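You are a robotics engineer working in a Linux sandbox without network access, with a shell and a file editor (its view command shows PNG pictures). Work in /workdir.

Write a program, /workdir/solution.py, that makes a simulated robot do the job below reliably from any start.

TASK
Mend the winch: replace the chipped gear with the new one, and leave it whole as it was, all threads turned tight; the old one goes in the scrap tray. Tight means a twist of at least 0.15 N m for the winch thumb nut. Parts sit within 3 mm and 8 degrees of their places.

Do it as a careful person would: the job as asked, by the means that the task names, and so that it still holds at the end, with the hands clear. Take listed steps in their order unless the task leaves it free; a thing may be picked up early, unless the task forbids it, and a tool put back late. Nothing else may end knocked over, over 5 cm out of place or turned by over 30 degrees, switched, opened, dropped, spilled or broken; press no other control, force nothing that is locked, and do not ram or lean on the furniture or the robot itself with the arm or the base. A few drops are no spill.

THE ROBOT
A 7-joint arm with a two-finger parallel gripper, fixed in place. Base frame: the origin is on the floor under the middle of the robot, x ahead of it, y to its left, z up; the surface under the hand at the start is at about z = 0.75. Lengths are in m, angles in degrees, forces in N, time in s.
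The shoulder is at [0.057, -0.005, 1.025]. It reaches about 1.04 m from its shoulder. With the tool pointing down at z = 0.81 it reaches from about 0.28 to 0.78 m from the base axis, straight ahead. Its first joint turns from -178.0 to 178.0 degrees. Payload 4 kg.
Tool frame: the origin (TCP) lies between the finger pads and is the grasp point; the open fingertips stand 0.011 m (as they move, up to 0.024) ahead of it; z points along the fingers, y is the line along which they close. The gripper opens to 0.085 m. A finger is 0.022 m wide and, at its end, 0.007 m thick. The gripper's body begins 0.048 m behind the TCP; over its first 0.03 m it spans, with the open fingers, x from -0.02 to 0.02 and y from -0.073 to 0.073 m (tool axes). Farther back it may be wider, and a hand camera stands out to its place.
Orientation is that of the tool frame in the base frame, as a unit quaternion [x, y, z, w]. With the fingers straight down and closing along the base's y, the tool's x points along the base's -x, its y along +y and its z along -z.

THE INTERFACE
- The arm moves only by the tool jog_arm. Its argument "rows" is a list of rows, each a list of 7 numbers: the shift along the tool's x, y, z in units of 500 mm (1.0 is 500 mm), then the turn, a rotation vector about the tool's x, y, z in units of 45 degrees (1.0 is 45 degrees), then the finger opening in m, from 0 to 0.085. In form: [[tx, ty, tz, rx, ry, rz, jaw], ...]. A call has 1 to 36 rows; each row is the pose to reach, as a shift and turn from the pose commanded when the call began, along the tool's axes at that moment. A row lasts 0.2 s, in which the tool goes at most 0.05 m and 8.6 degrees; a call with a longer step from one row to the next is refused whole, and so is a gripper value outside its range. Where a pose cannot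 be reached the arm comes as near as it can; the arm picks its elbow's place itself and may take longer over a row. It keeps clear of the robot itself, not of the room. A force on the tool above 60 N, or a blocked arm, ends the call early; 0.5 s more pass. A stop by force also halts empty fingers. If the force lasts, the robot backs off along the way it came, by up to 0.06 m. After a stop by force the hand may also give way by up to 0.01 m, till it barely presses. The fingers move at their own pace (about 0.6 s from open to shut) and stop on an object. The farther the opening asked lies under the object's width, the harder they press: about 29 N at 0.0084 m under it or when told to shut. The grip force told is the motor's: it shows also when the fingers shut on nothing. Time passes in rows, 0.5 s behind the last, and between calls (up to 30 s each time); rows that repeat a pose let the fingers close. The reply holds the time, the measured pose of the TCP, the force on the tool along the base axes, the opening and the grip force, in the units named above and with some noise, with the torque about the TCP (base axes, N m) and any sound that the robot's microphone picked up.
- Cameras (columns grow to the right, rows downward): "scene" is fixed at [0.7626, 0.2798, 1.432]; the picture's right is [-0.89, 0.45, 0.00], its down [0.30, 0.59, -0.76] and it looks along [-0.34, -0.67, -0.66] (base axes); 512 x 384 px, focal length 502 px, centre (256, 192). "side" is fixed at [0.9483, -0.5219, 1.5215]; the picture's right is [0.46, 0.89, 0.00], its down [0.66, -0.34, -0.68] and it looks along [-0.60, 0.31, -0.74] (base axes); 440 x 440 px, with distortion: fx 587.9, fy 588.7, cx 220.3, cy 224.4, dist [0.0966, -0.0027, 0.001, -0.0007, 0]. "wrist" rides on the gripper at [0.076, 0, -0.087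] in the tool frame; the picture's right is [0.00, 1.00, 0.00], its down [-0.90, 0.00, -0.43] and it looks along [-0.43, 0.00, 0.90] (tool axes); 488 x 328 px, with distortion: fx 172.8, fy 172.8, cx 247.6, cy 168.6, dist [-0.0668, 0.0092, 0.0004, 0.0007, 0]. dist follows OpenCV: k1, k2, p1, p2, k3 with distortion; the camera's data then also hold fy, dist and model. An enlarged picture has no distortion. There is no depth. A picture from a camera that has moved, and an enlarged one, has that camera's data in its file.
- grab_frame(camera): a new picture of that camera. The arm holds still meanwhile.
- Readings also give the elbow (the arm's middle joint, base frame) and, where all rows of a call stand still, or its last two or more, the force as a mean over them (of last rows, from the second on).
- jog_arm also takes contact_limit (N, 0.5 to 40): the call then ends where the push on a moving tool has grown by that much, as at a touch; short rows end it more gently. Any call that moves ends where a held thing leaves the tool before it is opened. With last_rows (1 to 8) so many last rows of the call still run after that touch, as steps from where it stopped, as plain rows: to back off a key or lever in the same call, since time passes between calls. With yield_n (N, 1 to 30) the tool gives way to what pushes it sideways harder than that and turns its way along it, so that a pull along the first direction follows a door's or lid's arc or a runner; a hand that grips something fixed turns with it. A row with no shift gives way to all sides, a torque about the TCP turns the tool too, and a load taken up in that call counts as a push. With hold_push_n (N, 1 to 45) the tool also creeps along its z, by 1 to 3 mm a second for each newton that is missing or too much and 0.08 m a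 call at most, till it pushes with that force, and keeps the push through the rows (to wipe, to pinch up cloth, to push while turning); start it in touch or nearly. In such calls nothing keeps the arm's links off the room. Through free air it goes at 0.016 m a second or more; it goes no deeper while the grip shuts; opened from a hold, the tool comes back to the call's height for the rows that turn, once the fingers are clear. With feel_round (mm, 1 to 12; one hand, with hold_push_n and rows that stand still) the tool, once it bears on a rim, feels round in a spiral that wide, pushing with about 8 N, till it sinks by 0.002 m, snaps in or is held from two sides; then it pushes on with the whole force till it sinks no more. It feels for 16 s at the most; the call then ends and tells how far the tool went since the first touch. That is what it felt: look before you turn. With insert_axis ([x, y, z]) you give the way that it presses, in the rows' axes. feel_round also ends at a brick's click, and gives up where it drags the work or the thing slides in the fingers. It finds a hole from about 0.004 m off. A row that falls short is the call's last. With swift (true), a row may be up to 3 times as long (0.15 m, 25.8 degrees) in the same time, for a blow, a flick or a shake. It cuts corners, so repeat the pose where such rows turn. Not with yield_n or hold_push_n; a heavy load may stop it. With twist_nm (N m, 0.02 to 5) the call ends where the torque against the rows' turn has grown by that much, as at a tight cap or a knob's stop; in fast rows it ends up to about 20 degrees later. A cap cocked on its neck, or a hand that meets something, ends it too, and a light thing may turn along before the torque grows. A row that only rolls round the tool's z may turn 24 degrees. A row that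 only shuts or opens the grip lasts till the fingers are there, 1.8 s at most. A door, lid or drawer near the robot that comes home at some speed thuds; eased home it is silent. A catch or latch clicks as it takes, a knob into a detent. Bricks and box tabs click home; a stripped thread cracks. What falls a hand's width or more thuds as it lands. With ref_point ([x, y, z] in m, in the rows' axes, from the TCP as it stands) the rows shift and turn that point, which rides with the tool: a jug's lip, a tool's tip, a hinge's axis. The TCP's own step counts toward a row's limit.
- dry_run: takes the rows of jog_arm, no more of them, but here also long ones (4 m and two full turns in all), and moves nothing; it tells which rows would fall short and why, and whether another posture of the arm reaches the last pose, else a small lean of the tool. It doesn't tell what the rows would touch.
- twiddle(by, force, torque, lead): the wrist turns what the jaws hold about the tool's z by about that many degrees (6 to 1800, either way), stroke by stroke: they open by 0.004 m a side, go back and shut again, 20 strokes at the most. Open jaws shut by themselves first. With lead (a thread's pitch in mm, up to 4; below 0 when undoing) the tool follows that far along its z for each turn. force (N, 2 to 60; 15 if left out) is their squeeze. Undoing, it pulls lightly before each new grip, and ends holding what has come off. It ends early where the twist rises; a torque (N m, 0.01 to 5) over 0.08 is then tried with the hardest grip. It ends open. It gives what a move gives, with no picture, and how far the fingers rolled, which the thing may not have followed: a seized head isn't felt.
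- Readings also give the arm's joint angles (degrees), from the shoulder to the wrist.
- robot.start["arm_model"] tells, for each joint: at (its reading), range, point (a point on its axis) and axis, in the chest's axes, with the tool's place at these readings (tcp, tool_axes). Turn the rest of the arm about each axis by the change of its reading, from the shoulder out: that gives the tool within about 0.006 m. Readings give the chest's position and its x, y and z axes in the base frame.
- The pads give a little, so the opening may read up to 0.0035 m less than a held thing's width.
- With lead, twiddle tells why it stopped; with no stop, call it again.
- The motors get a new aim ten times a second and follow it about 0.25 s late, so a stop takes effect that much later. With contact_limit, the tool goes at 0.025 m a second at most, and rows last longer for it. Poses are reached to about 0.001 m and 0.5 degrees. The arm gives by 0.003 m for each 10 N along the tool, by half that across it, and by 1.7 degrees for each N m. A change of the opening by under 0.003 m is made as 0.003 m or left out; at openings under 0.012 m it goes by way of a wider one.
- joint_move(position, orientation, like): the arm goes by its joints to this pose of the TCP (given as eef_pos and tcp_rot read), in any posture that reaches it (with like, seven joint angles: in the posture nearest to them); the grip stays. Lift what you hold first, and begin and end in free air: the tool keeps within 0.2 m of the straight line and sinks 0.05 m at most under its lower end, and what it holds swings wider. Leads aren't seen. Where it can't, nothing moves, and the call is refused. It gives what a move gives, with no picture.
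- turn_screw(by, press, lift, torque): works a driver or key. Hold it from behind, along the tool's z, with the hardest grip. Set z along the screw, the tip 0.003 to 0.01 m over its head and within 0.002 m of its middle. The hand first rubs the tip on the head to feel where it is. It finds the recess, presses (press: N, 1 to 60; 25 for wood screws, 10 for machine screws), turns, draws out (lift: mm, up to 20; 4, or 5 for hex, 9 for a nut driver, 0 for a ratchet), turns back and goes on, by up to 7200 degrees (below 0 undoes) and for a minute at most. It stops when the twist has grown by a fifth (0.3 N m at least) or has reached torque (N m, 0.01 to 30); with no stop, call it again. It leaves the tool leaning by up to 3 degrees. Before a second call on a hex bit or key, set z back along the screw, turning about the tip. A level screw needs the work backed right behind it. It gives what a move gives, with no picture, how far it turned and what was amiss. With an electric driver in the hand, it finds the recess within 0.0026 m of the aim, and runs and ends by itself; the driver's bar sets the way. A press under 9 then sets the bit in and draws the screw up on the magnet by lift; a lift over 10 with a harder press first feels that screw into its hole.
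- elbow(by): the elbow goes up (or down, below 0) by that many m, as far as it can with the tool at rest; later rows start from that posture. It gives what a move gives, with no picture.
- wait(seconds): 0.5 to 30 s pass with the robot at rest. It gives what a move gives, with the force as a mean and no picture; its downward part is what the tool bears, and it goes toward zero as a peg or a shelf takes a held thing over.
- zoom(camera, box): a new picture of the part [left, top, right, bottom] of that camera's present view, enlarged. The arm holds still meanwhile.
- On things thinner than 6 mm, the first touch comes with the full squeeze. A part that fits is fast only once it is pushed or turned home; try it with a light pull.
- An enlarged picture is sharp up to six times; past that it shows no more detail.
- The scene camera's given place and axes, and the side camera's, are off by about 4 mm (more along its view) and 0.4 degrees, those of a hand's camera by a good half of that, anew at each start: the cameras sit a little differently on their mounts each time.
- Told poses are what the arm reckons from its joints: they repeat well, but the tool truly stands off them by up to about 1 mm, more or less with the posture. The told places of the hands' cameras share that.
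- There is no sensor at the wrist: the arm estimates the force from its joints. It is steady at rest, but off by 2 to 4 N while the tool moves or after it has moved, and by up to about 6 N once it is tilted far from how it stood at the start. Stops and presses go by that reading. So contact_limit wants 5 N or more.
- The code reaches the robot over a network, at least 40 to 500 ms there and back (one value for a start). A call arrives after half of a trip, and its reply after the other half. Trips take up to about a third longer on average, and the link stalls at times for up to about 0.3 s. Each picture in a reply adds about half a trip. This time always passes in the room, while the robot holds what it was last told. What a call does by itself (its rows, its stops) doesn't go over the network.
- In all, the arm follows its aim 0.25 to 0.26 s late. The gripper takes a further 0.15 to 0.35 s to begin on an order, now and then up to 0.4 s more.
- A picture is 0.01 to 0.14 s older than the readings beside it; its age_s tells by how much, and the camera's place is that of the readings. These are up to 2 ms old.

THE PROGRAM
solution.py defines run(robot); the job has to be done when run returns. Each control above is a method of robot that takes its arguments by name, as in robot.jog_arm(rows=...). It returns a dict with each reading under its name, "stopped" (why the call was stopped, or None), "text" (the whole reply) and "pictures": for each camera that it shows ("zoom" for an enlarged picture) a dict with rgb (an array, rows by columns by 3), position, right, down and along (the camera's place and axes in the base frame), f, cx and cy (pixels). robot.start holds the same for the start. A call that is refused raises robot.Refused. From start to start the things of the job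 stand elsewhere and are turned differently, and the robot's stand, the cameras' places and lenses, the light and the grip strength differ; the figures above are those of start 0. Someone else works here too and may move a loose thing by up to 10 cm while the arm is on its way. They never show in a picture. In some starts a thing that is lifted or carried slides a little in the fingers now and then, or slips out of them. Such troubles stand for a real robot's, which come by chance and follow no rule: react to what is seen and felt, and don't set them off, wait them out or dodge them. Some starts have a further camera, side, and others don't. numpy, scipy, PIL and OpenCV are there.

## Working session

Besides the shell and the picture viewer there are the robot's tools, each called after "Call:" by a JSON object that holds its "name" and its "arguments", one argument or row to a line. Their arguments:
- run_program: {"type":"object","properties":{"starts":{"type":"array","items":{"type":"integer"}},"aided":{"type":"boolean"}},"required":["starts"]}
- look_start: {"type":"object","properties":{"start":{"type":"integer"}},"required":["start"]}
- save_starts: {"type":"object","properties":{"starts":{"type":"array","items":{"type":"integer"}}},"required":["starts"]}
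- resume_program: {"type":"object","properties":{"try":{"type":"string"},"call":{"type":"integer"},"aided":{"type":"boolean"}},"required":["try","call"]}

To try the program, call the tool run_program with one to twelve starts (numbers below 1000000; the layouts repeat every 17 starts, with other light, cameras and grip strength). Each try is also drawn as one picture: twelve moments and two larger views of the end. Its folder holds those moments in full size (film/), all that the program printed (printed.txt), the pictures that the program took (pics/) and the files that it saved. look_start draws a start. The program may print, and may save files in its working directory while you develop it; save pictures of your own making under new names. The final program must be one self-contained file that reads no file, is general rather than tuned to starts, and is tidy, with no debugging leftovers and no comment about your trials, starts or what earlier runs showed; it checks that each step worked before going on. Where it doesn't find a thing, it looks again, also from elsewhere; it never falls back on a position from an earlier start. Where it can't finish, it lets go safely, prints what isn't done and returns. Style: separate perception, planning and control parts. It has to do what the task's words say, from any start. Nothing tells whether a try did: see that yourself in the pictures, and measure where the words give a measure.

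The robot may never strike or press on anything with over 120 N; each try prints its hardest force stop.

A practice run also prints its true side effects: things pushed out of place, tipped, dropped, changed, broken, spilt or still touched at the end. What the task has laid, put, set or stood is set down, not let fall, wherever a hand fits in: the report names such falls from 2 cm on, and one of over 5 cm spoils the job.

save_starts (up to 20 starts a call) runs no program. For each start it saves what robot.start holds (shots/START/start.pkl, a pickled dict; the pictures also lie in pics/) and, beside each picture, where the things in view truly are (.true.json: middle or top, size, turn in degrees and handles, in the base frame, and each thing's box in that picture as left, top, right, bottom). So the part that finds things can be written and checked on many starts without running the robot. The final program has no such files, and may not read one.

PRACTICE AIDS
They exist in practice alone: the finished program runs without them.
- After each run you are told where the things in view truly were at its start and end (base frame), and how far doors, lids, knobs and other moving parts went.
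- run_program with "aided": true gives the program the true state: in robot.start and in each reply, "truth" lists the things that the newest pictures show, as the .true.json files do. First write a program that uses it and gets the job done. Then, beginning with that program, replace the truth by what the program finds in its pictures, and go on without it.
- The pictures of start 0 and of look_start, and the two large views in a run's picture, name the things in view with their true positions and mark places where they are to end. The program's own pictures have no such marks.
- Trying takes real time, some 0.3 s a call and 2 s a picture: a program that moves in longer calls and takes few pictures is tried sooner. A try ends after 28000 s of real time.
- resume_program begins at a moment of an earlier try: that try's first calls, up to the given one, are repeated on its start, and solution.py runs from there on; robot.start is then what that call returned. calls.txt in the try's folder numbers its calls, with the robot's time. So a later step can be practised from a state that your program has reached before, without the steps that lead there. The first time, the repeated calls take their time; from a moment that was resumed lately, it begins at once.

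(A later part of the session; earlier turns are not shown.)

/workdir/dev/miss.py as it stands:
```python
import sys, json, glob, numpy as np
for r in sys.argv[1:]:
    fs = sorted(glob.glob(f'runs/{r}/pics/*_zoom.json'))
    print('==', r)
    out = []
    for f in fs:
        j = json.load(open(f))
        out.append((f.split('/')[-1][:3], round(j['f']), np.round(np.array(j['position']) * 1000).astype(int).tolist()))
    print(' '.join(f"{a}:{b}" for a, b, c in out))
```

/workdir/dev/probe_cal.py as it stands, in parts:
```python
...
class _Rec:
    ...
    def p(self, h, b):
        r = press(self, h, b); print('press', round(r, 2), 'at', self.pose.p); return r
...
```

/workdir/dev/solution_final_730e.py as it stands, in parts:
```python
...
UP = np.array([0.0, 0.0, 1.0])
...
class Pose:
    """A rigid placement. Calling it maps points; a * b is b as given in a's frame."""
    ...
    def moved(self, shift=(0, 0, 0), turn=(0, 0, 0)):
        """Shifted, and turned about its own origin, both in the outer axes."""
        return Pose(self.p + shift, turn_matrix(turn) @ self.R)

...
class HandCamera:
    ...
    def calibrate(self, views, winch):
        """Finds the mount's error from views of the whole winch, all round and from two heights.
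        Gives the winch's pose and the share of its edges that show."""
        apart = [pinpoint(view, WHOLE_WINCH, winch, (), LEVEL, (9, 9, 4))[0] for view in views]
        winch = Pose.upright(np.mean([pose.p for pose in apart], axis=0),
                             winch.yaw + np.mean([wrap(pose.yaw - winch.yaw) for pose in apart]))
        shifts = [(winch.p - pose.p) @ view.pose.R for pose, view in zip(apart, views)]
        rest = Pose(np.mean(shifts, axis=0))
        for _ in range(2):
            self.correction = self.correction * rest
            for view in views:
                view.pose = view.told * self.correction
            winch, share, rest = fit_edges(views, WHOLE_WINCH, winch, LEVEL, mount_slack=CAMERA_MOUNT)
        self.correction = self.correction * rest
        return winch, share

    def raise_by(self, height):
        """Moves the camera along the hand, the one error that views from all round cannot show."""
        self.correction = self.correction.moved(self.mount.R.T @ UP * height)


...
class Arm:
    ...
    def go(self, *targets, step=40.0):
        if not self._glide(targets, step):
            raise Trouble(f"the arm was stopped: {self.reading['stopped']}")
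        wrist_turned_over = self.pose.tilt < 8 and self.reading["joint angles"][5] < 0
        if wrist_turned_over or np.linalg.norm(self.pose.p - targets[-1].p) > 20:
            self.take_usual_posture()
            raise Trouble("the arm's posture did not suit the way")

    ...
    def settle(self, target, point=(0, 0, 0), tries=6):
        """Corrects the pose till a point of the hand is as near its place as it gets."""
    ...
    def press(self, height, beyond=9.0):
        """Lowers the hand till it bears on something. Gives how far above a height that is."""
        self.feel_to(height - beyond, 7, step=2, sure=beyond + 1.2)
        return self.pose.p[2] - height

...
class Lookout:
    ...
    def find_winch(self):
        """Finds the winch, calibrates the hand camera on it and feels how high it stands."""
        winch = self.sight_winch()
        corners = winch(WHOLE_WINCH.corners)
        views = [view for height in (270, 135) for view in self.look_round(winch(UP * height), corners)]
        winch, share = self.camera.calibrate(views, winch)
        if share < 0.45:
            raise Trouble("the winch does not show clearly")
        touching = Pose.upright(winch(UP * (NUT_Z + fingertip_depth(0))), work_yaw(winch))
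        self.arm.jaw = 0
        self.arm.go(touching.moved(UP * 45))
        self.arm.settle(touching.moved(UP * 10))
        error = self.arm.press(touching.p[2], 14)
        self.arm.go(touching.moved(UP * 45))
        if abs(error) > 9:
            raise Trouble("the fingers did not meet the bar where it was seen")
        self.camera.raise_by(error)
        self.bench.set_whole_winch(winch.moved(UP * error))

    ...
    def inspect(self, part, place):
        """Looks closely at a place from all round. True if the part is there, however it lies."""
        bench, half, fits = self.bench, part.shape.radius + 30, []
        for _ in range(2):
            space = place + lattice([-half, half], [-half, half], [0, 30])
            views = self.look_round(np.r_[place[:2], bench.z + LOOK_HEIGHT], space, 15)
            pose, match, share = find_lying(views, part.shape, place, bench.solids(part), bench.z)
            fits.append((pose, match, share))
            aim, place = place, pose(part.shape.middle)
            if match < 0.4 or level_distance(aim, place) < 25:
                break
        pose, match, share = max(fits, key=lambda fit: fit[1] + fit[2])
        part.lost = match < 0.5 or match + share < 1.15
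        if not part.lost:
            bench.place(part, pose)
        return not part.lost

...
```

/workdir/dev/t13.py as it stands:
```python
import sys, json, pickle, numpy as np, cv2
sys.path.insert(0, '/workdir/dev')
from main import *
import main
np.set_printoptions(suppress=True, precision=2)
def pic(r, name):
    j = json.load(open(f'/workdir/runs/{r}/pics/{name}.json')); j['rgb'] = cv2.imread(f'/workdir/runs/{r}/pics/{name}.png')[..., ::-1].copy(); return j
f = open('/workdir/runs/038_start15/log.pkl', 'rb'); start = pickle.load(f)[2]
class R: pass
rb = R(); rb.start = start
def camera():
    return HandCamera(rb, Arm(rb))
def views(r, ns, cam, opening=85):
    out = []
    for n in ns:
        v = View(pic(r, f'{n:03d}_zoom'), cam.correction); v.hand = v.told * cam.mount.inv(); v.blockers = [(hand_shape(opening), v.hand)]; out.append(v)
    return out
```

View /tmp/m.png

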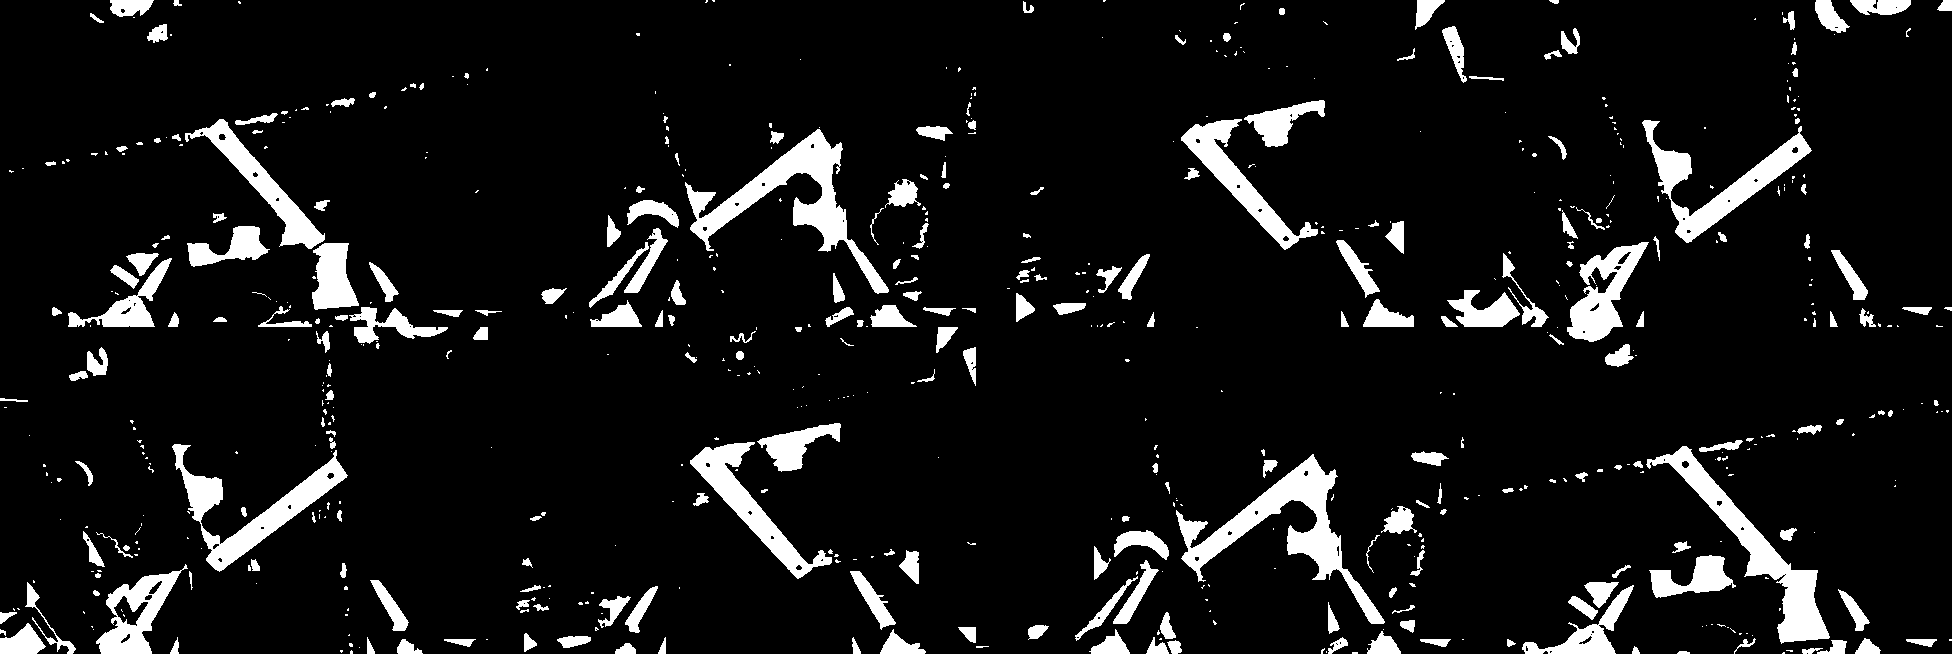

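```bash
cd /workdir; cp -r dev/src dev/src_v4; python3 - <<'E'
import re
def sub(f, a, b):
    s = open(f).read(); assert s.count(a) == 1, (f, a); open(f, 'w').write(s.replace(a, b))
sub('dev/src/c_perception.py', '''        self.correction = self.correction * rest
        return winch, share
''', '''        self.correction = self.correction * rest
        drift = self.mount.R[2] @ self.correction.p
        self.raise_by(-drift)
        return winch.moved(-UP * drift), share
''')
sub('dev/src/e_control.py', '''        self.arm.settle(touching.moved(UP * 10))
        error = self.arm.press(touching.p[2], 14)
        self.arm.go(touching.moved(UP * 45))
        if abs(error) > 9:
''', '''        self.arm.settle(touching.moved(UP * 18))
        error = self.arm.press(touching.p[2], 18)
        self.arm.go(touching.moved(UP * 45))
        if abs(error) > 14:
''')
sub('dev/src/e_control.py', '''        part.lost = match < 0.5 or match + share < 1.15
''', '''        part.lost = match + share < 1.15 or (match < 0.5 and share < 0.8)
''')
E
bash dev/build.sh clean; diff dev/solution_final_730e.py solution.py
cat > /tmp/b.py <<'E'
exec(open('/workdir/dev/t13.py').read())
import glob
for r, xy in (('033_start11906', (292, -495)), ('034_start22112', (292, -495)), ('034_start27215', (242, -645)), ('034_start28916', (292, -645)), ('034_start18710', (292, -595)), ('033_start13607', (192, -545)), ('033_start17009', (292, -595)), ('034_start20411', (192, -545)), ('034_start23813', (192, -645)), ('034_start25514', (192, -495)), ('033_start15308', (342, -545))):
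    ns = [int(f.split('/')[-1][:3]) for f in sorted(glob.glob(f'/workdir/runs/{r}/pics/*_zoom.json'))][1:9]
    cam = camera(); w, share = cam.calibrate(views(r, ns, cam), Pose([*xy, 750]))
    print(r, w.p, round(share, 2), cam.correction.p, 'vertical', round(cam.mount.R[2] @ cam.correction.p, 2))
E
python3 /tmp/b.py
```

```text
789c789,791
<         return winch, share
---
>         drift = self.mount.R[2] @ self.correction.p
>         self.raise_by(-drift)
>         return winch.moved(-UP * drift), share
1305,1306c1307,1308
<         self.arm.settle(touching.moved(UP * 10))
<         error = self.arm.press(touching.p[2], 14)
---
>         self.arm.settle(touching.moved(UP * 18))
>         error = self.arm.press(touching.p[2], 18)
1308c1310
<         if abs(error) > 9:
---
>         if abs(error) > 14:
1362c1364
<         part.lost = match < 0.5 or match + share < 1.15
---
>         part.lost = match + share < 1.15 or (match < 0.5 and share < 0.8)
033_start11906 [ 292.52 -497.05  750.96] 0.89 [-1.48  0.3   0.15] vertical -0.0
034_start22112 [ 292.4  -493.89  747.73] 0.89 [-1.4   0.08  0.04] vertical -0.0
034_start27215 [ 241.5  -646.12  753.46] 0.89 [-0.62 -0.92 -0.44] vertical 0.0
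034_start28916 [ 290.79 -645.63  745.86] 0.9 [-0.52 -2.17 -1.03] vertical -0.0
034_start18710 [ 291.87 -594.81  749.57] 0.91 [-0.33 -0.88 -0.42] vertical -0.0
033_start13607 [ 192.02 -544.12  748.17] 0.87 [ 0.49 -0.24 -0.12] vertical 0.0
033_start17009 [ 292.5  -594.86  749.2 ] 0.91 [0.91 0.73 0.35] vertical -0.0
034_start20411 [ 192.36 -545.96  745.78] 0.92 [-1.41  0.56  0.27] vertical 0.0
034_start23813 [ 192.62 -645.02  749.05] 0.86 [1.04 2.93 1.4 ] vertical 0.0
034_start25514 [ 192.35 -495.16  749.04] 0.89 [0.84 0.87 0.42] vertical 0.0
033_start15308 [ 341.63 -544.94  748.29] 0.91 [ 0.08 -0.01 -0.01] vertical -0.0
```

Call:
{"name": "run_program", "arguments": {
  "starts": [30600,41702,52804,63906,75008,86110,97212,108314,119416,130518,141620,152722],
  "aided": false
}}

```text
start 30600: the program ran to its end; ended at 780 s after 323 calls; force stops 0; side effects: none; picture: runs/039_start30600/film.png
truly, at the start (base frame, m): new gear middle [0.656, -0.175, 0.764], turned -7.0 degrees; drum gear middle [0.575, -0.337, 0.8], turned -135.0 degrees; bridge bar middle [0.592, -0.32, 0.821], turned -135.0 degrees; winch thumb nut middle [0.643, -0.269, 0.833], turned -135.0 degrees; winch thumb nut middle [0.541, -0.371, 0.833], turned -135.0 degrees; chipped gear middle [0.6, -0.312, 0.8], turned -135.0 degrees; scrap tray top [0.442, -0.472, 0.754], turned 56.0 degrees
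truly, at the end (base frame, m): new gear middle [0.601, -0.312, 0.8], turned -16.0 degrees; drum gear middle [0.575, -0.337, 0.8], turned -140.0 degrees; bridge bar middle [0.592, -0.32, 0.821], turned -135.0 degrees; winch thumb nut middle [0.643, -0.269, 0.833], turned 65.0 degrees; winch thumb nut middle [0.541, -0.371, 0.833], turned 54.0 degrees; chipped gear middle [0.443, -0.473, 0.768], turned -155.0 degrees; scrap tray top [0.442, -0.472, 0.754], turned 56.0 degrees; dynamo crank middle [0.738, -0.332, 0.818], turned to 0.0 degrees (shut 0.0, open 360.0); hand dynamo middle [0.764, -0.311, 0.773], turned -140.0 degrees; propeller middle [0.75, -0.508, 0.81], turned -127.0 degrees; scrap tray middle [0.442, -0.472, 0.762], turned 56.0 degrees; fan switch middle [0.7, -0.591, 0.776], turned to -14.0 degrees (shut -14.0, open 14.0); propeller middle [0.883, -0.471, 0.812], turned -177.0 degrees; battery fan model middle [0.757, -0.566, 0.786], turned -127.0 degrees; double-a battery middle [0.763, -0.578, 0.768], turned -37.0 degrees; double-a battery middle [0.756, -0.592, 0.768], turned 143.0 degrees
truly, parts that move: dynamo crank turns from 0 (shut) to 360 (open) degrees: 0 at the start, 0 to 0 on the way, 0 at the end; fan switch turns from -14 (shut) to 14 (open) degrees: -14 at the start, -14 to -14 on the way, -14 at the end; lamp head turns from 0 (shut) to 60 (open) degrees: -0 at the start, -0 to -0 on the way, -0 at the end; fan second spring slides from 0 (shut) to 9 (open) mm: 8.4 at the start, 8.4 to 8.4 on the way, 8.4 at the end
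Done: find the winch
Done: look over the bench
Done: take off the first thumb nut
Done: take off the second thumb nut
Done: take off the bridge bar
Done: take off the drum gear
Done: put the chipped gear in the scrap tray
Done: fit the new gear
Done: fit the drum gear
Done: fit the bridge bar
Done: screw the first thumb nut on tight
Done: screw the second thumb nut on tight
Done: check that the chipped gear is still in the tray
The winch is mended.

start 41702: the program ran to its end; ended at 789 s after 330 calls; force stops 0; side effects: none; picture: runs/039_start41702/film.png
truly, at the start (base frame, m): new gear middle [0.4, -0.546, 0.764], turned 118.0 degrees; drum gear middle [0.268, -0.645, 0.8], turned 180.0 degrees; bridge bar middle [0.292, -0.645, 0.821], turned 180.0 degrees; winch thumb nut middle [0.364, -0.645, 0.833], turned 180.0 degrees; winch thumb nut middle [0.22, -0.645, 0.833], turned 180.0 degrees; chipped gear middle [0.304, -0.645, 0.8], turned 180.0 degrees; scrap tray top [0.076, -0.648, 0.754], turned -6.0 degrees; scrap tray middle [0.076, -0.648, 0.762], turned -6.0 degrees
truly, at the end (base frame, m): new gear middle [0.304, -0.645, 0.8], turned 106.0 degrees; drum gear middle [0.268, -0.645, 0.8], turned -179.0 degrees; bridge bar middle [0.291, -0.645, 0.821], turned 180.0 degrees; winch thumb nut middle [0.364, -0.645, 0.833], turned 42.0 degrees; winch thumb nut middle [0.22, -0.645, 0.833], turned 20.0 degrees; chipped gear middle [0.076, -0.646, 0.768], turned 167.0 degrees; scrap tray top [0.076, -0.649, 0.754], turned -6.0 degrees; dynamo crank middle [0.386, -0.757, 0.818], turned to 0.0 degrees (shut 0.0, open 360.0); hand dynamo middle [0.42, -0.76, 0.773], turned 175.0 degrees; propeller middle [0.271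, -0.889, 0.81], turned -172.0 degrees; scrap tray middle [0.076, -0.649, 0.762], turned -6.0 degrees; fan switch middle [0.177, -0.913, 0.776], turned to -14.0 degrees (shut -14.0, open 14.0); battery fan model middle [0.235, -0.935, 0.786], turned -172.0 degrees; propeller middle [0.39, -0.958, 0.812], turned 138.0 degrees; double-a battery middle [0.23, -0.948, 0.768], turned -82.0 degrees; double-a battery middle [0.215, -0.954, 0.768], turned 98.0 degrees
truly, parts that move: dynamo crank turns from 0 (shut) to 360 (open) degrees: 0 at the start, 0 to 0 on the way, 0 at the end; fan switch turns from -14 (shut) to 14 (open) degrees: -14 at the start, -14 to -14 on the way, -14 at the end; round motor shaft turns from 0 (shut) to 360 (open) degrees: -0 at the start, -0 to -0 on the way, -0 at the end; fan second spring slides from 0 (shut) to 9 (open) mm: 8.4 at the start, 8.4 to 8.4 on the way, 8.4 at the end
Done: find the winch
Done: look over the bench
Done: take off the first thumb nut
Done: take off the second thumb nut
Done: take off the bridge bar
Done: take off the drum gear
Done: put the chipped gear in the scrap tray
Done: fit the new gear
Done: fit the drum gear
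Done: fit the bridge bar
Done: screw the first thumb nut on tight
Done: screw the second thumb nut on tight
Done: check that the chipped gear is still in the tray
The winch is mended.

start 52804: the program ran to its end; ended at 1656 s after 743 calls; force stops 0; side effects: none; picture: runs/039_start52804/film.png
truly, at the start (base frame, m): new gear middle [0.164, -0.541, 0.764], turned 108.0 degrees; drum gear middle [0.168, -0.645, 0.8], turned 180.0 degrees; bridge bar middle [0.192, -0.645, 0.821], turned 180.0 degrees; winch thumb nut middle [0.264, -0.645, 0.833], turned 180.0 degrees; winch thumb nut middle [0.12, -0.645, 0.833], turned 180.0 degrees; chipped gear middle [0.204, -0.645, 0.8], turned 180.0 degrees; scrap tray top [0.011, -0.575, 0.754], turned 22.0 degrees
truly, at the end (base frame, m): new gear middle [0.164, -0.541, 0.764], turned 108.0 degrees; drum gear middle [0.196, -0.028, 0.06], turned 163.0 degrees; bridge bar middle [0.361, -0.602, 0.755], turned -119.0 degrees; winch thumb nut middle [0.3, -0.574, 0.757], turned 68.0 degrees; winch thumb nut middle [0.11, -0.576, 0.757], turned 56.0 degrees; chipped gear middle [0.204, -0.645, 0.8], turned 180.0 degrees; scrap tray top [0.011, -0.575, 0.754], turned 22.0 degrees; scrap tray middle [0.011, -0.575, 0.762], turned 22.0 degrees; dynamo crank middle [0.286, -0.757, 0.818], turned to 0.0 degrees (shut 0.0, open 360.0); hand dynamo middle [0.32, -0.76, 0.773], turned 175.0 degrees
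truly, parts that move: dynamo crank turns from 0 (shut) to 360 (open) degrees: 0 at the start, 0 to 0 on the way, 0 at the end; tilting solar panel turns from 0 (shut) to 80 (open) degrees: -0 at the start, -0 to -0 on the way, -0 at the end; fan switch turns from -14 (shut) to 14 (open) degrees: -14 at the start, -14 to -14 on the way, -14 at the end; fan second spring slides from 0 (shut) to 9 (open) mm: 8.4 at the start, 8.4 to 8.4 on the way, 8.4 at the end; lamp head turns from 0 (shut) to 60 (open) degrees: -0 at the start, -0 to -0 on the way, -0 at the end
Done: find the winch
Done: look over the bench
Done: take off the first thumb nut
Done: take off the second thumb nut
Done: take off the bridge bar
Trouble while trying to take off the drum gear: the part has slipped out of the fingers
Trouble while trying to take off the drum gear: the drum gear is nowhere to be seen
Trouble while trying to take off the drum gear: the drum gear is nowhere to be seen
Trouble while trying to take off the drum gear: the drum gear is nowhere to be seen
Trouble while trying to take off the drum gear: the drum gear is nowhere to be seen
Trouble while trying to take off the drum gear: the drum gear is nowhere to be seen
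Not done: take off the drum gear; put the chipped gear in the scrap tray; fit the new gear; fit the drum gear; fit the bridge bar; screw the first thumb nut on tight; screw the second thumb nut on tight; check that the chipped gear is still in the tray

start 63906: the program ran to its end; ended at 734 s after 318 calls; force stops 0; side effects: none; picture: runs/039_start63906/film.png
truly, at the start (base frame, m): new gear middle [0.347, -0.443, 0.764], turned -142.0 degrees; drum gear middle [0.168, -0.545, 0.8], turned -180.0 degrees; bridge bar middle [0.192, -0.545, 0.821], turned -180.0 degrees; winch thumb nut middle [0.264, -0.545, 0.833], turned -180.0 degrees; winch thumb nut middle [0.12, -0.545, 0.833], turned -180.0 degrees; chipped gear middle [0.204, -0.545, 0.8], turned -180.0 degrees; scrap tray top [0.066, -0.439, 0.754], turned -9.0 degrees; scrap tray middle [0.066, -0.439, 0.762], turned -9.0 degrees
truly, at the end (base frame, m): new gear middle [0.204, -0.545, 0.8], turned -151.0 degrees; drum gear middle [0.168, -0.545, 0.8], turned -179.0 degrees; bridge bar middle [0.193, -0.545, 0.821], turned -180.0 degrees; winch thumb nut middle [0.264, -0.545, 0.833], turned 27.0 degrees; winch thumb nut middle [0.12, -0.545, 0.833], turned 10.0 degrees; chipped gear middle [0.065, -0.436, 0.768], turned 168.0 degrees; scrap tray top [0.066, -0.439, 0.754], turned -9.0 degrees; dynamo crank middle [0.287, -0.657, 0.818], turned to 0.0 degrees (shut 0.0, open 360.0); hand dynamo middle [0.32, -0.66, 0.773], turned 175.0 degrees; scrap tray middle [0.066, -0.439, 0.762], turned -9.0 degrees; propeller middle [0.171, -0.789, 0.81], turned -172.0 degrees; fan switch middle [0.077, -0.813, 0.776], turned to -14.0 degrees (shut -14.0, open 14.0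); fan second spring middle [0.112, -0.826, 0.768], slid to 0.0084 (shut 0.0, open 0.009); propeller middle [0.291, -0.858, 0.812], turned 138.0 degrees; battery fan model middle [0.135, -0.835, 0.786], turned -172.0 degrees; double-a battery middle [0.13, -0.848, 0.768], turned -82.0 degrees
truly, parts that move: dynamo crank turns from 0 (shut) to 360 (open) degrees: 0 at the start, 0 to 0 on the way, 0 at the end; fan switch turns from -14 (shut) to 14 (open) degrees: -14 at the start, -14 to -14 on the way, -14 at the end; lamp head turns from 0 (shut) to 60 (open) degrees: -0 at the start, -0 to -0 on the way, -0 at the end; fan second spring slides from 0 (shut) to 9 (open) mm: 8.4 at the start, 8.4 to 8.4 on the way, 8.4 at the end
Done: find the winch
Done: look over the bench
Done: take off the first thumb nut
Done: take off the second thumb nut
Done: take off the bridge bar
Done: take off the drum gear
Done: put the chipped gear in the scrap tray
Done: fit the new gear
Done: fit the drum gear
Done: fit the bridge bar
Done: screw the first thumb nut on tight
Done: screw the second thumb nut on tight
Done: check that the chipped gear is still in the tray
The winch is mended.

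start 75008: the program ran to its end; ended at 785 s after 325 calls; force stops 0; side effects: none; picture: runs/039_start75008/film.png
truly, at the start (base frame, m): new gear middle [0.384, -0.368, 0.764], turned 148.0 degrees; drum gear middle [0.218, -0.495, 0.8], turned -180.0 degrees; bridge bar middle [0.242, -0.495, 0.821], turned -180.0 degrees; winch thumb nut middle [0.314, -0.495, 0.833], turned -180.0 degrees; winch thumb nut middle [0.17, -0.495, 0.833], turned -180.0 degrees; chipped gear middle [0.254, -0.495, 0.8], turned -180.0 degrees; scrap tray top [0.163, -0.381, 0.754], turned 171.0 degrees; scrap tray middle [0.163, -0.381, 0.762], turned 171.0 degrees
truly, at the end (base frame, m): new gear middle [0.254, -0.495, 0.8], turned 105.0 degrees; drum gear middle [0.218, -0.495, 0.8], turned -178.0 degrees; bridge bar middle [0.241, -0.494, 0.821], turned 180.0 degrees; winch thumb nut middle [0.314, -0.495, 0.833], turned 15.0 degrees; winch thumb nut middle [0.17, -0.495, 0.833], turned 3.0 degrees; chipped gear middle [0.163, -0.381, 0.768], turned 176.0 degrees; scrap tray top [0.163, -0.381, 0.754], turned 171.0 degrees; dynamo crank middle [0.337, -0.607, 0.818], turned to 0.0 degrees (shut 0.0, open 360.0); hand dynamo middle [0.37, -0.61, 0.773], turned 175.0 degrees; scrap tray middle [0.163, -0.381, 0.762], turned 171.0 degrees; propeller middle [0.221, -0.739, 0.81], turned -172.0 degrees; fan switch middle [0.127, -0.763, 0.776], turned to -14.0 degrees (shut -14.0, open 14.0); propeller middle [0.341, -0.808, 0.812], turned 138.0 degrees; battery fan model middle [0.185, -0.785, 0.786], turned -172.0 degrees; double-a battery middle [0.18, -0.798, 0.768], turned -82.0 degrees; double-a battery middle [0.166, -0.804, 0.768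], turned 98.0 degrees
truly, parts that move: dynamo crank turns from 0 (shut) to 360 (open) degrees: 0 at the start, 0 to 0 on the way, 0 at the end; fan switch turns from -14 (shut) to 14 (open) degrees: -14 at the start, -14 to -14 on the way, -14 at the end; lamp head turns from 0 (shut) to 60 (open) degrees: -0 at the start, -0 to -0 on the way, -0 at the end
Done: find the winch
Done: look over the bench
Done: take off the first thumb nut
Done: take off the second thumb nut
Done: take off the bridge bar
Done: take off the drum gear
Done: put the chipped gear in the scrap tray
Done: fit the new gear
Done: fit the drum gear
Done: fit the bridge bar
Done: screw the first thumb nut on tight
Done: screw the second thumb nut on tight
Done: check that the chipped gear is still in the tray
The winch is mended.

start 86110: the program ran to its end; ended at 847 s after 324 calls; force stops 0; side effects: none; picture: runs/039_start86110/film.png
truly, at the start (base frame, m): new gear middle [0.18, -0.492, 0.764], turned -164.0 degrees; drum gear middle [0.218, -0.595, 0.8], turned 180.0 degrees; bridge bar middle [0.242, -0.595, 0.821], turned 180.0 degrees; winch thumb nut middle [0.314, -0.595, 0.833], turned 180.0 degrees; winch thumb nut middle [0.17, -0.595, 0.833], turned 180.0 degrees; chipped gear middle [0.254, -0.595, 0.8], turned 180.0 degrees; scrap tray top [0.036, -0.51, 0.754], turned 154.0 degrees; scrap tray middle [0.036, -0.51, 0.762], turned 154.0 degrees; red holder lead middle [-0.164, -0.726, 0.751]; large pulley middle [-0.095, -0.765, 0.751], turned 167.0 degrees; drive belt middle [-0.094, -0.77, 0.751]; black holder lead middle [-0.187, -0.755, 0.751]; round motor middle [-0.067, -0.796, 0.756], turned 180.0 degrees
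truly, at the end (base frame, m): new gear middle [0.254, -0.595, 0.8], turned -163.0 degrees; drum gear middle [0.218, -0.595, 0.8], turned 158.0 degrees; bridge bar middle [0.242, -0.595, 0.821], turned 180.0 degrees; winch thumb nut middle [0.314, -0.595, 0.833], turned 22.0 degrees; winch thumb nut middle [0.17, -0.595, 0.833], turned -59.0 degrees; chipped gear middle [0.033, -0.512, 0.768], turned 161.0 degrees; scrap tray top [0.036, -0.51, 0.754], turned 154.0 degrees; dynamo crank middle [0.336, -0.707, 0.818], turned to 0.0 degrees (shut 0.0, open 360.0); hand dynamo middle [0.37, -0.71, 0.773], turned 175.0 degrees; propeller middle [0.221, -0.839, 0.81], turned -172.0 degrees; scrap tray middle [0.036, -0.51, 0.762], turned 154.0 degrees; fan switch middle [0.127, -0.863, 0.776], turned to -14.0 degrees (shut -14.0, open 14.0); fan second spring middle [0.162, -0.876, 0.768], slid to 0.0084 (shut 0.0, open 0.009); propeller middle [0.34, -0.908, 0.812], turned 138.0 degrees; battery fan model middle [0.185, -0.885, 0.786], turned -172.0 degrees; double-a battery middle [0.18, -0.898, 0.768], turned -82.0 degrees
truly, parts that move: dynamo crank turns from 0 (shut) to 360 (open) degrees: 0 at the start, 0 to 0 on the way, 0 at the end; fan switch turns from -14 (shut) to 14 (open) degrees: -14 at the start, -14 to -14 on the way, -14 at the end; lamp head turns from 0 (shut) to 60 (open) degrees: -0 at the start, -0 to -0 on the way, -0 at the end; fan second spring slides from 0 (shut) to 9 (open) mm: 8.4 at the start, 8.4 to 8.4 on the way, 8.4 at the end
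Done: find the winch
Done: look over the bench
Done: take off the first thumb nut
Done: take off the second thumb nut
Done: take off the bridge bar
Done: take off the drum gear
Done: put the chipped gear in the scrap tray
Done: fit the new gear
Done: fit the drum gear
Done: fit the bridge bar
Done: screw the first thumb nut on tight
Done: screw the second thumb nut on tight
Done: check that the chipped gear is still in the tray
The winch is mended.

start 97212: the program ran to its end; ended at 825 s after 352 calls; force stops 0; side effects: none; picture: runs/039_start97212/film.png
truly, at the start (base frame, m): new gear middle [0.31, -0.354, 0.764], turned 88.0 degrees; drum gear middle [0.268, -0.495, 0.8], turned 180.0 degrees; bridge bar middle [0.292, -0.495, 0.821], turned 180.0 degrees; winch thumb nut middle [0.364, -0.495, 0.833], turned 180.0 degrees; winch thumb nut middle [0.22, -0.495, 0.833], turned 180.0 degrees; chipped gear middle [0.304, -0.495, 0.8], turned 180.0 degrees; scrap tray top [0.096, -0.5, 0.754], turned -111.0 degrees
truly, at the end (base frame, m): new gear middle [0.304, -0.495, 0.8], turned 29.0 degrees; drum gear middle [0.268, -0.495, 0.8], turned -164.0 degrees; bridge bar middle [0.292, -0.496, 0.821], turned -180.0 degrees; winch thumb nut middle [0.364, -0.495, 0.833], turned 14.0 degrees; winch thumb nut middle [0.22, -0.495, 0.833], turned 30.0 degrees; chipped gear middle [0.095, -0.5, 0.768], turned 159.0 degrees; scrap tray top [0.096, -0.5, 0.754], turned -111.0 degrees; dynamo crank middle [0.386, -0.607, 0.818], turned to 0.0 degrees (shut 0.0, open 360.0); hand dynamo middle [0.42, -0.61, 0.773], turned 175.0 degrees; propeller middle [0.271, -0.739, 0.81], turned -172.0 degrees; scrap tray middle [0.096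, -0.5, 0.762], turned -111.0 degrees; fan switch middle [0.177, -0.763, 0.776], turned to -14.0 degrees (shut -14.0, open 14.0); propeller middle [0.39, -0.808, 0.812], turned 138.0 degrees; battery fan model middle [0.235, -0.785, 0.786], turned -172.0 degrees; double-a battery middle [0.23, -0.798, 0.768], turned -82.0 degrees; double-a battery middle [0.216, -0.804, 0.768], turned 98.0 degrees
truly, parts that move: dynamo crank turns from 0 (shut) to 360 (open) degrees: 0 at the start, 0 to 0 on the way, 0 at the end; fan switch turns from -14 (shut) to 14 (open) degrees: -14 at the start, -14 to -14 on the way, -14 at the end; lamp head turns from 0 (shut) to 60 (open) degrees: -0 at the start, -0 to -0 on the way, -0 at the end; fan second spring slides from 0 (shut) to 9 (open) mm: 8.4 at the start, 8.4 to 8.4 on the way, 8.4 at the end; tilting solar panel turns from 0 (shut) to 80 (open) degrees: -0 at the start, -0 to -0 on the way, -0 at the end
Done: find the winch
Done: look over the bench
Done: take off the first thumb nut
Done: take off the second thumb nut
Done: take off the bridge bar
Done: take off the drum gear
Done: put the chipped gear in the scrap tray
Done: fit the new gear
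Done: fit the drum gear
Trouble while trying to fit the bridge bar: the fingers did not close on the bridge bar
Done: fit the bridge bar
Done: screw the first thumb nut on tight
Done: screw the second thumb nut on tight
Done: check that the chipped gear is still in the tray
The winch is mended.

start 108314: the program ran to its end; ended at 756 s after 320 calls; force stops 0; side effects: none; picture: runs/039_start108314/film.png
truly, at the start (base frame, m): new gear middle [0.168, -0.429, 0.764], turned -110.0 degrees; drum gear middle [0.168, -0.545, 0.8], turned -180.0 degrees; bridge bar middle [0.192, -0.545, 0.821], turned -180.0 degrees; winch thumb nut middle [0.264, -0.545, 0.833], turned -180.0 degrees; winch thumb nut middle [0.12, -0.545, 0.833], turned -180.0 degrees; chipped gear middle [0.204, -0.545, 0.8], turned -180.0 degrees; scrap tray top [0.001, -0.53, 0.754], turned -153.0 degrees; plywood board middle [0.57, -0.45, 0.754], turned 166.0 degrees
truly, at the end (base frame, m): new gear middle [0.204, -0.545, 0.8], turned -106.0 degrees; drum gear middle [0.168, -0.545, 0.8], turned 178.0 degrees; bridge bar middle [0.193, -0.544, 0.821], turned 180.0 degrees; winch thumb nut middle [0.264, -0.545, 0.833], turned 21.0 degrees; winch thumb nut middle [0.12, -0.545, 0.833], turned 22.0 degrees; chipped gear middle [0.001, -0.53, 0.768], turned 160.0 degrees; scrap tray top [0.001, -0.53, 0.754], turned -153.0 degrees; dynamo crank middle [0.287, -0.657, 0.818], turned to 0.0 degrees (shut 0.0, open 360.0); hand dynamo middle [0.32, -0.66, 0.773], turned 175.0 degrees; propeller middle [0.171, -0.789, 0.81], turned -172.0 degrees; scrap tray middle [0.001, -0.53, 0.762], turned -153.0 degrees; fan switch middle [0.077, -0.813, 0.776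], turned to -14.0 degrees (shut -14.0, open 14.0); propeller middle [0.291, -0.858, 0.812], turned 138.0 degrees; battery fan model middle [0.135, -0.835, 0.786], turned -172.0 degrees; double-a battery middle [0.13, -0.848, 0.768], turned -82.0 degrees; double-a battery middle [0.116, -0.854, 0.768], turned 98.0 degrees
truly, parts that move: dynamo crank turns from 0 (shut) to 360 (open) degrees: 0 at the start, 0 to 0 on the way, 0 at the end; fan switch turns from -14 (shut) to 14 (open) degrees: -14 at the start, -14 to -14 on the way, -14 at the end; fan second spring slides from 0 (shut) to 9 (open) mm: 8.4 at the start, 8.4 to 8.4 on the way, 8.4 at the end; tilting solar panel turns from 0 (shut) to 80 (open) degrees: -0 at the start, -0 to -0 on the way, -0 at the end; round motor shaft turns from 0 (shut) to 360 (open) degrees: -0 at the start, -0 to -0 on the way, -0 at the end
Done: find the winch
Done: look over the bench
Done: take off the first thumb nut
Done: take off the second thumb nut
Done: take off the bridge bar
Done: take off the drum gear
Done: put the chipped gear in the scrap tray
Done: fit the new gear
Done: fit the drum gear
Done: fit the bridge bar
Done: screw the first thumb nut on tight
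Done: screw the second thumb nut on tight
Done: check that the chipped gear is still in the tray
The winch is mended.

start 119416: the program ran to its end; ended at 902 s after 328 calls; force stops 0; side effects: none; picture: runs/039_start119416/film.png
truly, at the start (base frame, m): new gear middle [0.254, -0.397, 0.764], turned -63.0 degrees; drum gear middle [0.318, -0.545, 0.8], turned 180.0 degrees; bridge bar middle [0.342, -0.545, 0.821], turned 180.0 degrees; winch thumb nut middle [0.414, -0.545, 0.833], turned 180.0 degrees; winch thumb nut middle [0.27, -0.545, 0.833], turned 180.0 degrees; chipped gear middle [0.354, -0.545, 0.8], turned 180.0 degrees; scrap tray top [0.138, -0.493, 0.754], turned 176.0 degrees; scrap tray middle [0.138, -0.493, 0.762], turned 176.0 degrees; red holder lead middle [-0.064, -0.676, 0.751]
truly, at the end (base frame, m): new gear middle [0.354, -0.545, 0.8], turned -133.0 degrees; drum gear middle [0.318, -0.545, 0.8], turned 173.0 degrees; bridge bar middle [0.341, -0.544, 0.821], turned 180.0 degrees; winch thumb nut middle [0.414, -0.545, 0.833], turned 15.0 degrees; winch thumb nut middle [0.27, -0.545, 0.833], turned 31.0 degrees; chipped gear middle [0.138, -0.492, 0.768], turned 163.0 degrees; scrap tray top [0.138, -0.493, 0.754], turned 176.0 degrees; dynamo crank middle [0.436, -0.657, 0.818], turned to 0.0 degrees (shut 0.0, open 360.0); hand dynamo middle [0.47, -0.66, 0.773], turned 175.0 degrees; propeller middle [0.321, -0.789, 0.81], turned -172.0 degrees; scrap tray middle [0.138, -0.493, 0.762], turned 176.0 degrees; fan switch middle [0.227, -0.813, 0.776], turned to -14.0 degrees (shut -14.0, open 14.0); fan second spring middle [0.262, -0.826, 0.768], slid to 0.0084 (shut 0.0, open 0.009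); propeller middle [0.44, -0.858, 0.812], turned 138.0 degrees; battery fan model middle [0.285, -0.835, 0.786], turned -172.0 degrees; double-a battery middle [0.28, -0.848, 0.768], turned -82.0 degrees
truly, parts that move: dynamo crank turns from 0 (shut) to 360 (open) degrees: 0 at the start, 0 to 0 on the way, 0 at the end; fan switch turns from -14 (shut) to 14 (open) degrees: -14 at the start, -14 to -14 on the way, -14 at the end; fan second spring slides from 0 (shut) to 9 (open) mm: 8.4 at the start, 8.4 to 8.4 on the way, 8.4 at the end; round motor shaft turns from 0 (shut) to 360 (open) degrees: -0 at the start, -0 to -0 on the way, -0 at the end
Done: find the winch
Done: look over the bench
Done: take off the first thumb nut
Done: take off the second thumb nut
Done: take off the bridge bar
Done: take off the drum gear
Done: put the chipped gear in the scrap tray
Done: fit the new gear
Done: fit the drum gear
Done: fit the bridge bar
Done: screw the first thumb nut on tight
Done: screw the second thumb nut on tight
Done: check that the chipped gear is still in the tray
The winch is mended.

start 130518: the program ran to its end; ended at 889 s after 330 calls; force stops 0; side effects: none; picture: runs/039_start130518/film.png
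truly, at the start (base frame, m): new gear middle [0.338, -0.477, 0.764], turned -41.0 degrees; drum gear middle [0.268, -0.595, 0.8], turned 180.0 degrees; bridge bar middle [0.292, -0.595, 0.821], turned 180.0 degrees; winch thumb nut middle [0.364, -0.595, 0.833], turned 180.0 degrees; winch thumb nut middle [0.22, -0.595, 0.833], turned 180.0 degrees; chipped gear middle [0.304, -0.595, 0.8], turned 180.0 degrees; scrap tray top [0.119, -0.615, 0.754], turned 75.0 degrees; scrap tray middle [0.119, -0.615, 0.762], turned 75.0 degrees; dynamo crank middle [0.386, -0.707, 0.818], turned to 0.0 degrees (shut 0.0, open 360.0)
truly, at the end (base frame, m): new gear middle [0.304, -0.595, 0.8], turned -45.0 degrees; drum gear middle [0.268, -0.595, 0.8], turned -179.0 degrees; bridge bar middle [0.291, -0.595, 0.821], turned 180.0 degrees; winch thumb nut middle [0.364, -0.595, 0.833], turned 5.0 degrees; winch thumb nut middle [0.22, -0.595, 0.833], turned 15.0 degrees; chipped gear middle [0.119, -0.612, 0.768], turned 164.0 degrees; scrap tray top [0.119, -0.615, 0.754], turned 75.0 degrees; dynamo crank middle [0.386, -0.707, 0.818], turned to 0.0 degrees (shut 0.0, open 360.0); hand dynamo middle [0.42, -0.71, 0.773], turned 175.0 degrees; scrap tray middle [0.119, -0.615, 0.762], turned 75.0 degrees; propeller middle [0.271, -0.839, 0.81], turned -172.0 degrees; fan switch middle [0.177, -0.863, 0.776], turned to -14.0 degrees (shut -14.0, open 14.0); propeller middle [0.39, -0.908, 0.812], turned 138.0 degrees; battery fan model middle [0.235, -0.885, 0.786], turned -172.0 degrees; double-a battery middle [0.23, -0.898, 0.768], turned -82.0 degrees; double-a battery middle [0.215, -0.904, 0.768], turned 98.0 degrees
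truly, parts that move: dynamo crank turns from 0 (shut) to 360 (open) degrees: 0 at the start, 0 to 0 on the way, 0 at the end; fan switch turns from -14 (shut) to 14 (open) degrees: -14 at the start, -14 to -14 on the way, -14 at the end; lamp head turns from 0 (shut) to 60 (open) degrees: -0 at the start, -0 to -0 on the way, -0 at the end; fan second spring slides from 0 (shut) to 9 (open) mm: 8.4 at the start, 8.4 to 8.4 on the way, 8.4 at the end
Done: find the winch
Done: look over the bench
Done: take off the first thumb nut
Done: take off the second thumb nut
Done: take off the bridge bar
Done: take off the drum gear
Done: put the chipped gear in the scrap tray
Done: fit the new gear
Done: fit the drum gear
Done: fit the bridge bar
Done: screw the first thumb nut on tight
Done: screw the second thumb nut on tight
Done: check that the chipped gear is still in the tray
The winch is mended.

start 141620: the program ran to its end; ended at 823 s after 335 calls; force stops 0; side effects: none; picture: runs/039_start141620/film.png
truly, at the start (base frame, m): new gear middle [0.359, -0.476, 0.764], turned 121.0 degrees; drum gear middle [0.268, -0.595, 0.8], turned 180.0 degrees; bridge bar middle [0.292, -0.595, 0.821], turned 180.0 degrees; winch thumb nut middle [0.364, -0.595, 0.833], turned 180.0 degrees; winch thumb nut middle [0.22, -0.595, 0.833], turned 180.0 degrees; chipped gear middle [0.304, -0.595, 0.8], turned 180.0 degrees; scrap tray top [0.138, -0.635, 0.754], turned 146.0 degrees; scrap tray middle [0.138, -0.635, 0.762], turned 146.0 degrees
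truly, at the end (base frame, m): new gear middle [0.304, -0.595, 0.8], turned 91.0 degrees; drum gear middle [0.268, -0.595, 0.8], turned -174.0 degrees; bridge bar middle [0.292, -0.596, 0.821], turned 180.0 degrees; winch thumb nut middle [0.364, -0.595, 0.833], turned 31.0 degrees; winch thumb nut middle [0.22, -0.595, 0.833], turned 21.0 degrees; chipped gear middle [0.138, -0.634, 0.768], turned 161.0 degrees; scrap tray top [0.138, -0.635, 0.754], turned 146.0 degrees; dynamo crank middle [0.386, -0.707, 0.818], turned to 0.0 degrees (shut 0.0, open 360.0); hand dynamo middle [0.42, -0.71, 0.773], turned 175.0 degrees; scrap tray middle [0.138, -0.635, 0.762], turned 146.0 degrees; propeller middle [0.271, -0.839, 0.81], turned -172.0 degrees; fan switch middle [0.177, -0.863, 0.776], turned to -14.0 degrees (shut -14.0, open 14.0); propeller middle [0.39, -0.908, 0.812], turned 138.0 degrees; battery fan model middle [0.235, -0.885, 0.786], turned -172.0 degrees; double-a battery middle [0.23, -0.898, 0.768], turned -82.0 degrees; double-a battery middle [0.215, -0.904, 0.768], turned 98.0 degrees
truly, parts that move: dynamo crank turns from 0 (shut) to 360 (open) degrees: 0 at the start, 0 to 0 on the way, 0 at the end; fan switch turns from -14 (shut) to 14 (open) degrees: -14 at the start, -14 to -14 on the way, -14 at the end; lamp head turns from 0 (shut) to 60 (open) degrees: -0 at the start, -0 to -0 on the way, -0 at the end; fan second spring slides from 0 (shut) to 9 (open) mm: 8.4 at the start, 8.4 to 8.4 on the way, 8.4 at the end
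Done: find the winch
Done: look over the bench
Done: take off the first thumb nut
Done: take off the second thumb nut
Done: take off the bridge bar
Done: take off the drum gear
Done: put the chipped gear in the scrap tray
Done: fit the new gear
Done: fit the drum gear
Done: fit the bridge bar
Done: screw the first thumb nut on tight
Done: screw the second thumb nut on tight
Done: check that the chipped gear is still in the tray
The winch is mended.

start 152722: the program ran to its end; ended at 793 s after 322 calls; force stops 0; side effects: none; picture: runs/039_start152722/film.png
truly, at the start (base frame, m): new gear middle [0.338, -0.533, 0.764], turned 37.0 degrees; drum gear middle [0.168, -0.545, 0.8], turned -180.0 degrees; bridge bar middle [0.192, -0.545, 0.821], turned -180.0 degrees; winch thumb nut middle [0.264, -0.545, 0.833], turned -180.0 degrees; winch thumb nut middle [0.12, -0.545, 0.833], turned -180.0 degrees; chipped gear middle [0.204, -0.545, 0.8], turned -180.0 degrees; scrap tray top [0.052, -0.489, 0.754], turned -141.0 degrees; scrap tray middle [0.052, -0.489, 0.762], turned -141.0 degrees
truly, at the end (base frame, m): new gear middle [0.204, -0.545, 0.8], turned 16.0 degrees; drum gear middle [0.168, -0.545, 0.8], turned 161.0 degrees; bridge bar middle [0.192, -0.545, 0.821], turned -180.0 degrees; winch thumb nut middle [0.264, -0.545, 0.833], turned 11.0 degrees; winch thumb nut middle [0.12, -0.545, 0.833], turned 2.0 degrees; chipped gear middle [0.053, -0.489, 0.768], turned 166.0 degrees; scrap tray top [0.052, -0.489, 0.754], turned -141.0 degrees; dynamo crank middle [0.287, -0.657, 0.818], turned to 0.0 degrees (shut 0.0, open 360.0); hand dynamo middle [0.32, -0.66, 0.773], turned 175.0 degrees; scrap tray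 middle [0.052, -0.489, 0.762], turned -141.0 degrees; propeller middle [0.171, -0.789, 0.81], turned -172.0 degrees; fan switch middle [0.077, -0.813, 0.776], turned to -14.0 degrees (shut -14.0, open 14.0); propeller middle [0.291, -0.858, 0.812], turned 138.0 degrees; battery fan model middle [0.135, -0.835, 0.786], turned -172.0 degrees; double-a battery middle [0.13, -0.848, 0.768], turned -82.0 degrees; double-a battery middle [0.116, -0.854, 0.768], turned 98.0 degrees
truly, parts that move: dynamo crank turns from 0 (shut) to 360 (open) degrees: 0 at the start, 0 to 0 on the way, 0 at the end; fan switch turns from -14 (shut) to 14 (open) degrees: -14 at the start, -14 to -14 on the way, -14 at the end; lamp head turns from 0 (shut) to 60 (open) degrees: -0 at the start, -0 to -0 on the way, -0 at the end; fan second spring slides from 0 (shut) to 9 (open) mm: 8.4 at the start, 8.4 to 8.4 on the way, 8.4 at the end
Done: find the winch
Done: look over the bench
Done: take off the first thumb nut
Done: take off the second thumb nut
Done: take off the bridge bar
Done: take off the drum gear
Done: put the chipped gear in the scrap tray
Done: fit the new gear
Done: fit the drum gear
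Done: fit the bridge bar
Done: screw the first thumb nut on tight
Done: screw the second thumb nut on tight
Done: check that the chipped gear is still in the tray
The winch is mended.
```

```bash
cd /workdir; md5sum solution.py; python3 -c "print([n%17 for n in [30600, 41702, 52804, 63906, 75008, 86110, 97212, 108314, 119416, 130518, 141620, 152722]])"
```

```text
1bfc9fccaf505ad700d19dc99a6e9dc1  solution.py
[0, 1, 2, 3, 4, 5, 6, 7, 8, 9, 10, 11]
```

```bash
cd /workdir; cp solution.py dev/solution_v5_1bfc.py; python3 dev/miss.py 039_start52804 | cut -c1-700; sed -n 140,175p runs/039_start52804/calls.txt | tr '\n' ';'; echo; tail -62 runs/039_start86110/calls.txt | tr '\n' ';'; echo;  grep -n twiddle runs/039_*/calls.txt | awk -F'[/:]' '{print $2, $5}' | tr '\n' ';'; grep -n "THREAD_PITCH, \|THREAD_PITCH =\|THREAD_LENGTH =" solution.py
```

```text
== 039_start52804
002:151 004:467 007:569 009:446 012:626 014:342 016:256 019:344 021:254 030:151 033:151 035:151 038:151 040:417 043:418 045:417 048:417 051:1028 099:1026 102:1022 144:1026 146:291 163:387 165:803 177:151 179:151 181:151 183:151 186:516 188:274 190:296 192:534 194:546 197:278 199:256 201:521 203:475 205:260 208:282 210:487 212:151 214:151 216:151 219:151 221:456 223:452 225:449 227:454 229:478 232:479 234:478 236:478 238:151 240:151 242:151 245:151 247:393 249:392 251:393 253:392 255:151 258:151 260:151 262:151 264:511 266:311 268:289 270:496 273:427 275:424 277:424 279:424 281:151 283:151 285:151 288:151 290:429 292:426 294:427 296:427 298:411 300:412 302:410 305:411 307:151 309:151 311:151 
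140 354.2 s jog_arm;141 356.9 s jog_arm;142 358.2 s jog_arm;143 360.0 s jog_arm;144 362.4 s jog_arm;145 362.4 s zoom;146 365.6 s jog_arm;147 365.6 s zoom;148 368.8 s jog_arm;149 368.8 s zoom;150 372.1 s jog_arm;151 372.2 s zoom;152 373.6 s jog_arm;153 373.7 s zoom;154 377.1 s jog_arm;155 377.2 s zoom;156 380.3 s jog_arm;157 380.4 s zoom;158 383.6 s jog_arm;159 383.6 s zoom;160 392.7 s jog_arm;161 392.8 s zoom;162 396.0 s jog_arm;163 396.1 s zoom;164 399.1 s jog_arm;165 399.1 s zoom;166 402.3 s jog_arm;167 402.3 s zoom;168 411.1 s jog_arm;169 411.2 s zoom;170 414.3 s jog_arm;171 414.4 s zoom;172 417.6 s jog_arm;173 417.6 s zoom;174 420.7 s jog_arm;175 420.8 s zoom;
263 668.9 s jog_arm;264 669.9 s jog_arm;265 673.0 s jog_arm;266 674.4 s jog_arm;267 675.5 s jog_arm;268 676.5 s jog_arm;269 677.5 s jog_arm;270 678.5 s jog_arm;271 690.4 s twiddle;272 691.5 s jog_arm;273 693.5 s jog_arm;274 693.8 s zoom;275 696.3 s jog_arm;276 696.7 s zoom;277 698.0 s jog_arm;278 702.2 s jog_arm;279 704.2 s jog_arm;280 705.2 s jog_arm;281 706.3 s jog_arm;282 707.3 s jog_arm;283 708.9 s jog_arm;284 709.2 s zoom;285 712.4 s jog_arm;286 715.4 s jog_arm;287 716.8 s jog_arm;288 719.0 s jog_arm;289 720.1 s jog_arm;290 726.1 s jog_arm;291 732.0 s jog_arm;292 733.0 s jog_arm;293 738.9 s jog_arm;294 744.9 s jog_arm;295 745.9 s jog_arm;296 751.8 s jog_arm;297 757.7 s jog_arm;298 758.8 s jog_arm;299 764.7 s jog_arm;300 770.5 s jog_arm;301 771.6 s jog_arm;302 777.5 s jog_arm;303 783.5 s jog_arm;304 784.5 s jog_arm;305 790.6 s jog_arm;306 796.5 s jog_arm;307 797.5 s jog_arm;308 803.5 s jog_arm;309 809.4 s jog_arm;310 810.5 s jog_arm;311 813.3 s jog_arm;312 814.9 s jog_arm;313 827.1 s twiddle;314 828.1 s jog_arm;315 830.2 s jog_arm;316 830.5 s zoom;317 834.6 s jog_arm;318 834.9 s zoom;319 838.5 s jog_arm;320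 838.8 s zoom;321 842.4 s jog_arm;322 842.7 s zoom;323 846.3 s jog_arm;324 846.6 s zoom;
039_start108314 262 607.7 s twiddle;039_start108314 309 738.8 s twiddle;039_start119416 272 730.9 s twiddle;039_start119416 317 880.3 s twiddle;039_start130518 277 722.9 s twiddle;039_start130518 319 867.9 s twiddle;039_start141620 278 667.9 s twiddle;039_start141620 324 805.5 s twiddle;039_start152722 270 643.9 s twiddle;039_start152722 311 775.1 s twiddle;039_start30600 268 628.7 s twiddle;039_start30600 312 763.2 s twiddle;039_start41702 277 639.1 s twiddle;039_start41702 319 772.4 s twiddle;039_start63906 259 585.9 s twiddle;039_start63906 307 716.9 s twiddle;039_start75008 270 632.9 s twiddle;039_start75008 314 766.8 s twiddle;039_start86110 271 690.4 s twiddle;039_start86110 313 827.1 s twiddle;039_start97212 290 675.2 s twiddle;039_start97212 341 808.1 s twiddle;231:THREAD_PITCH, THREAD_LENGTH = 1.0, 6.0
```

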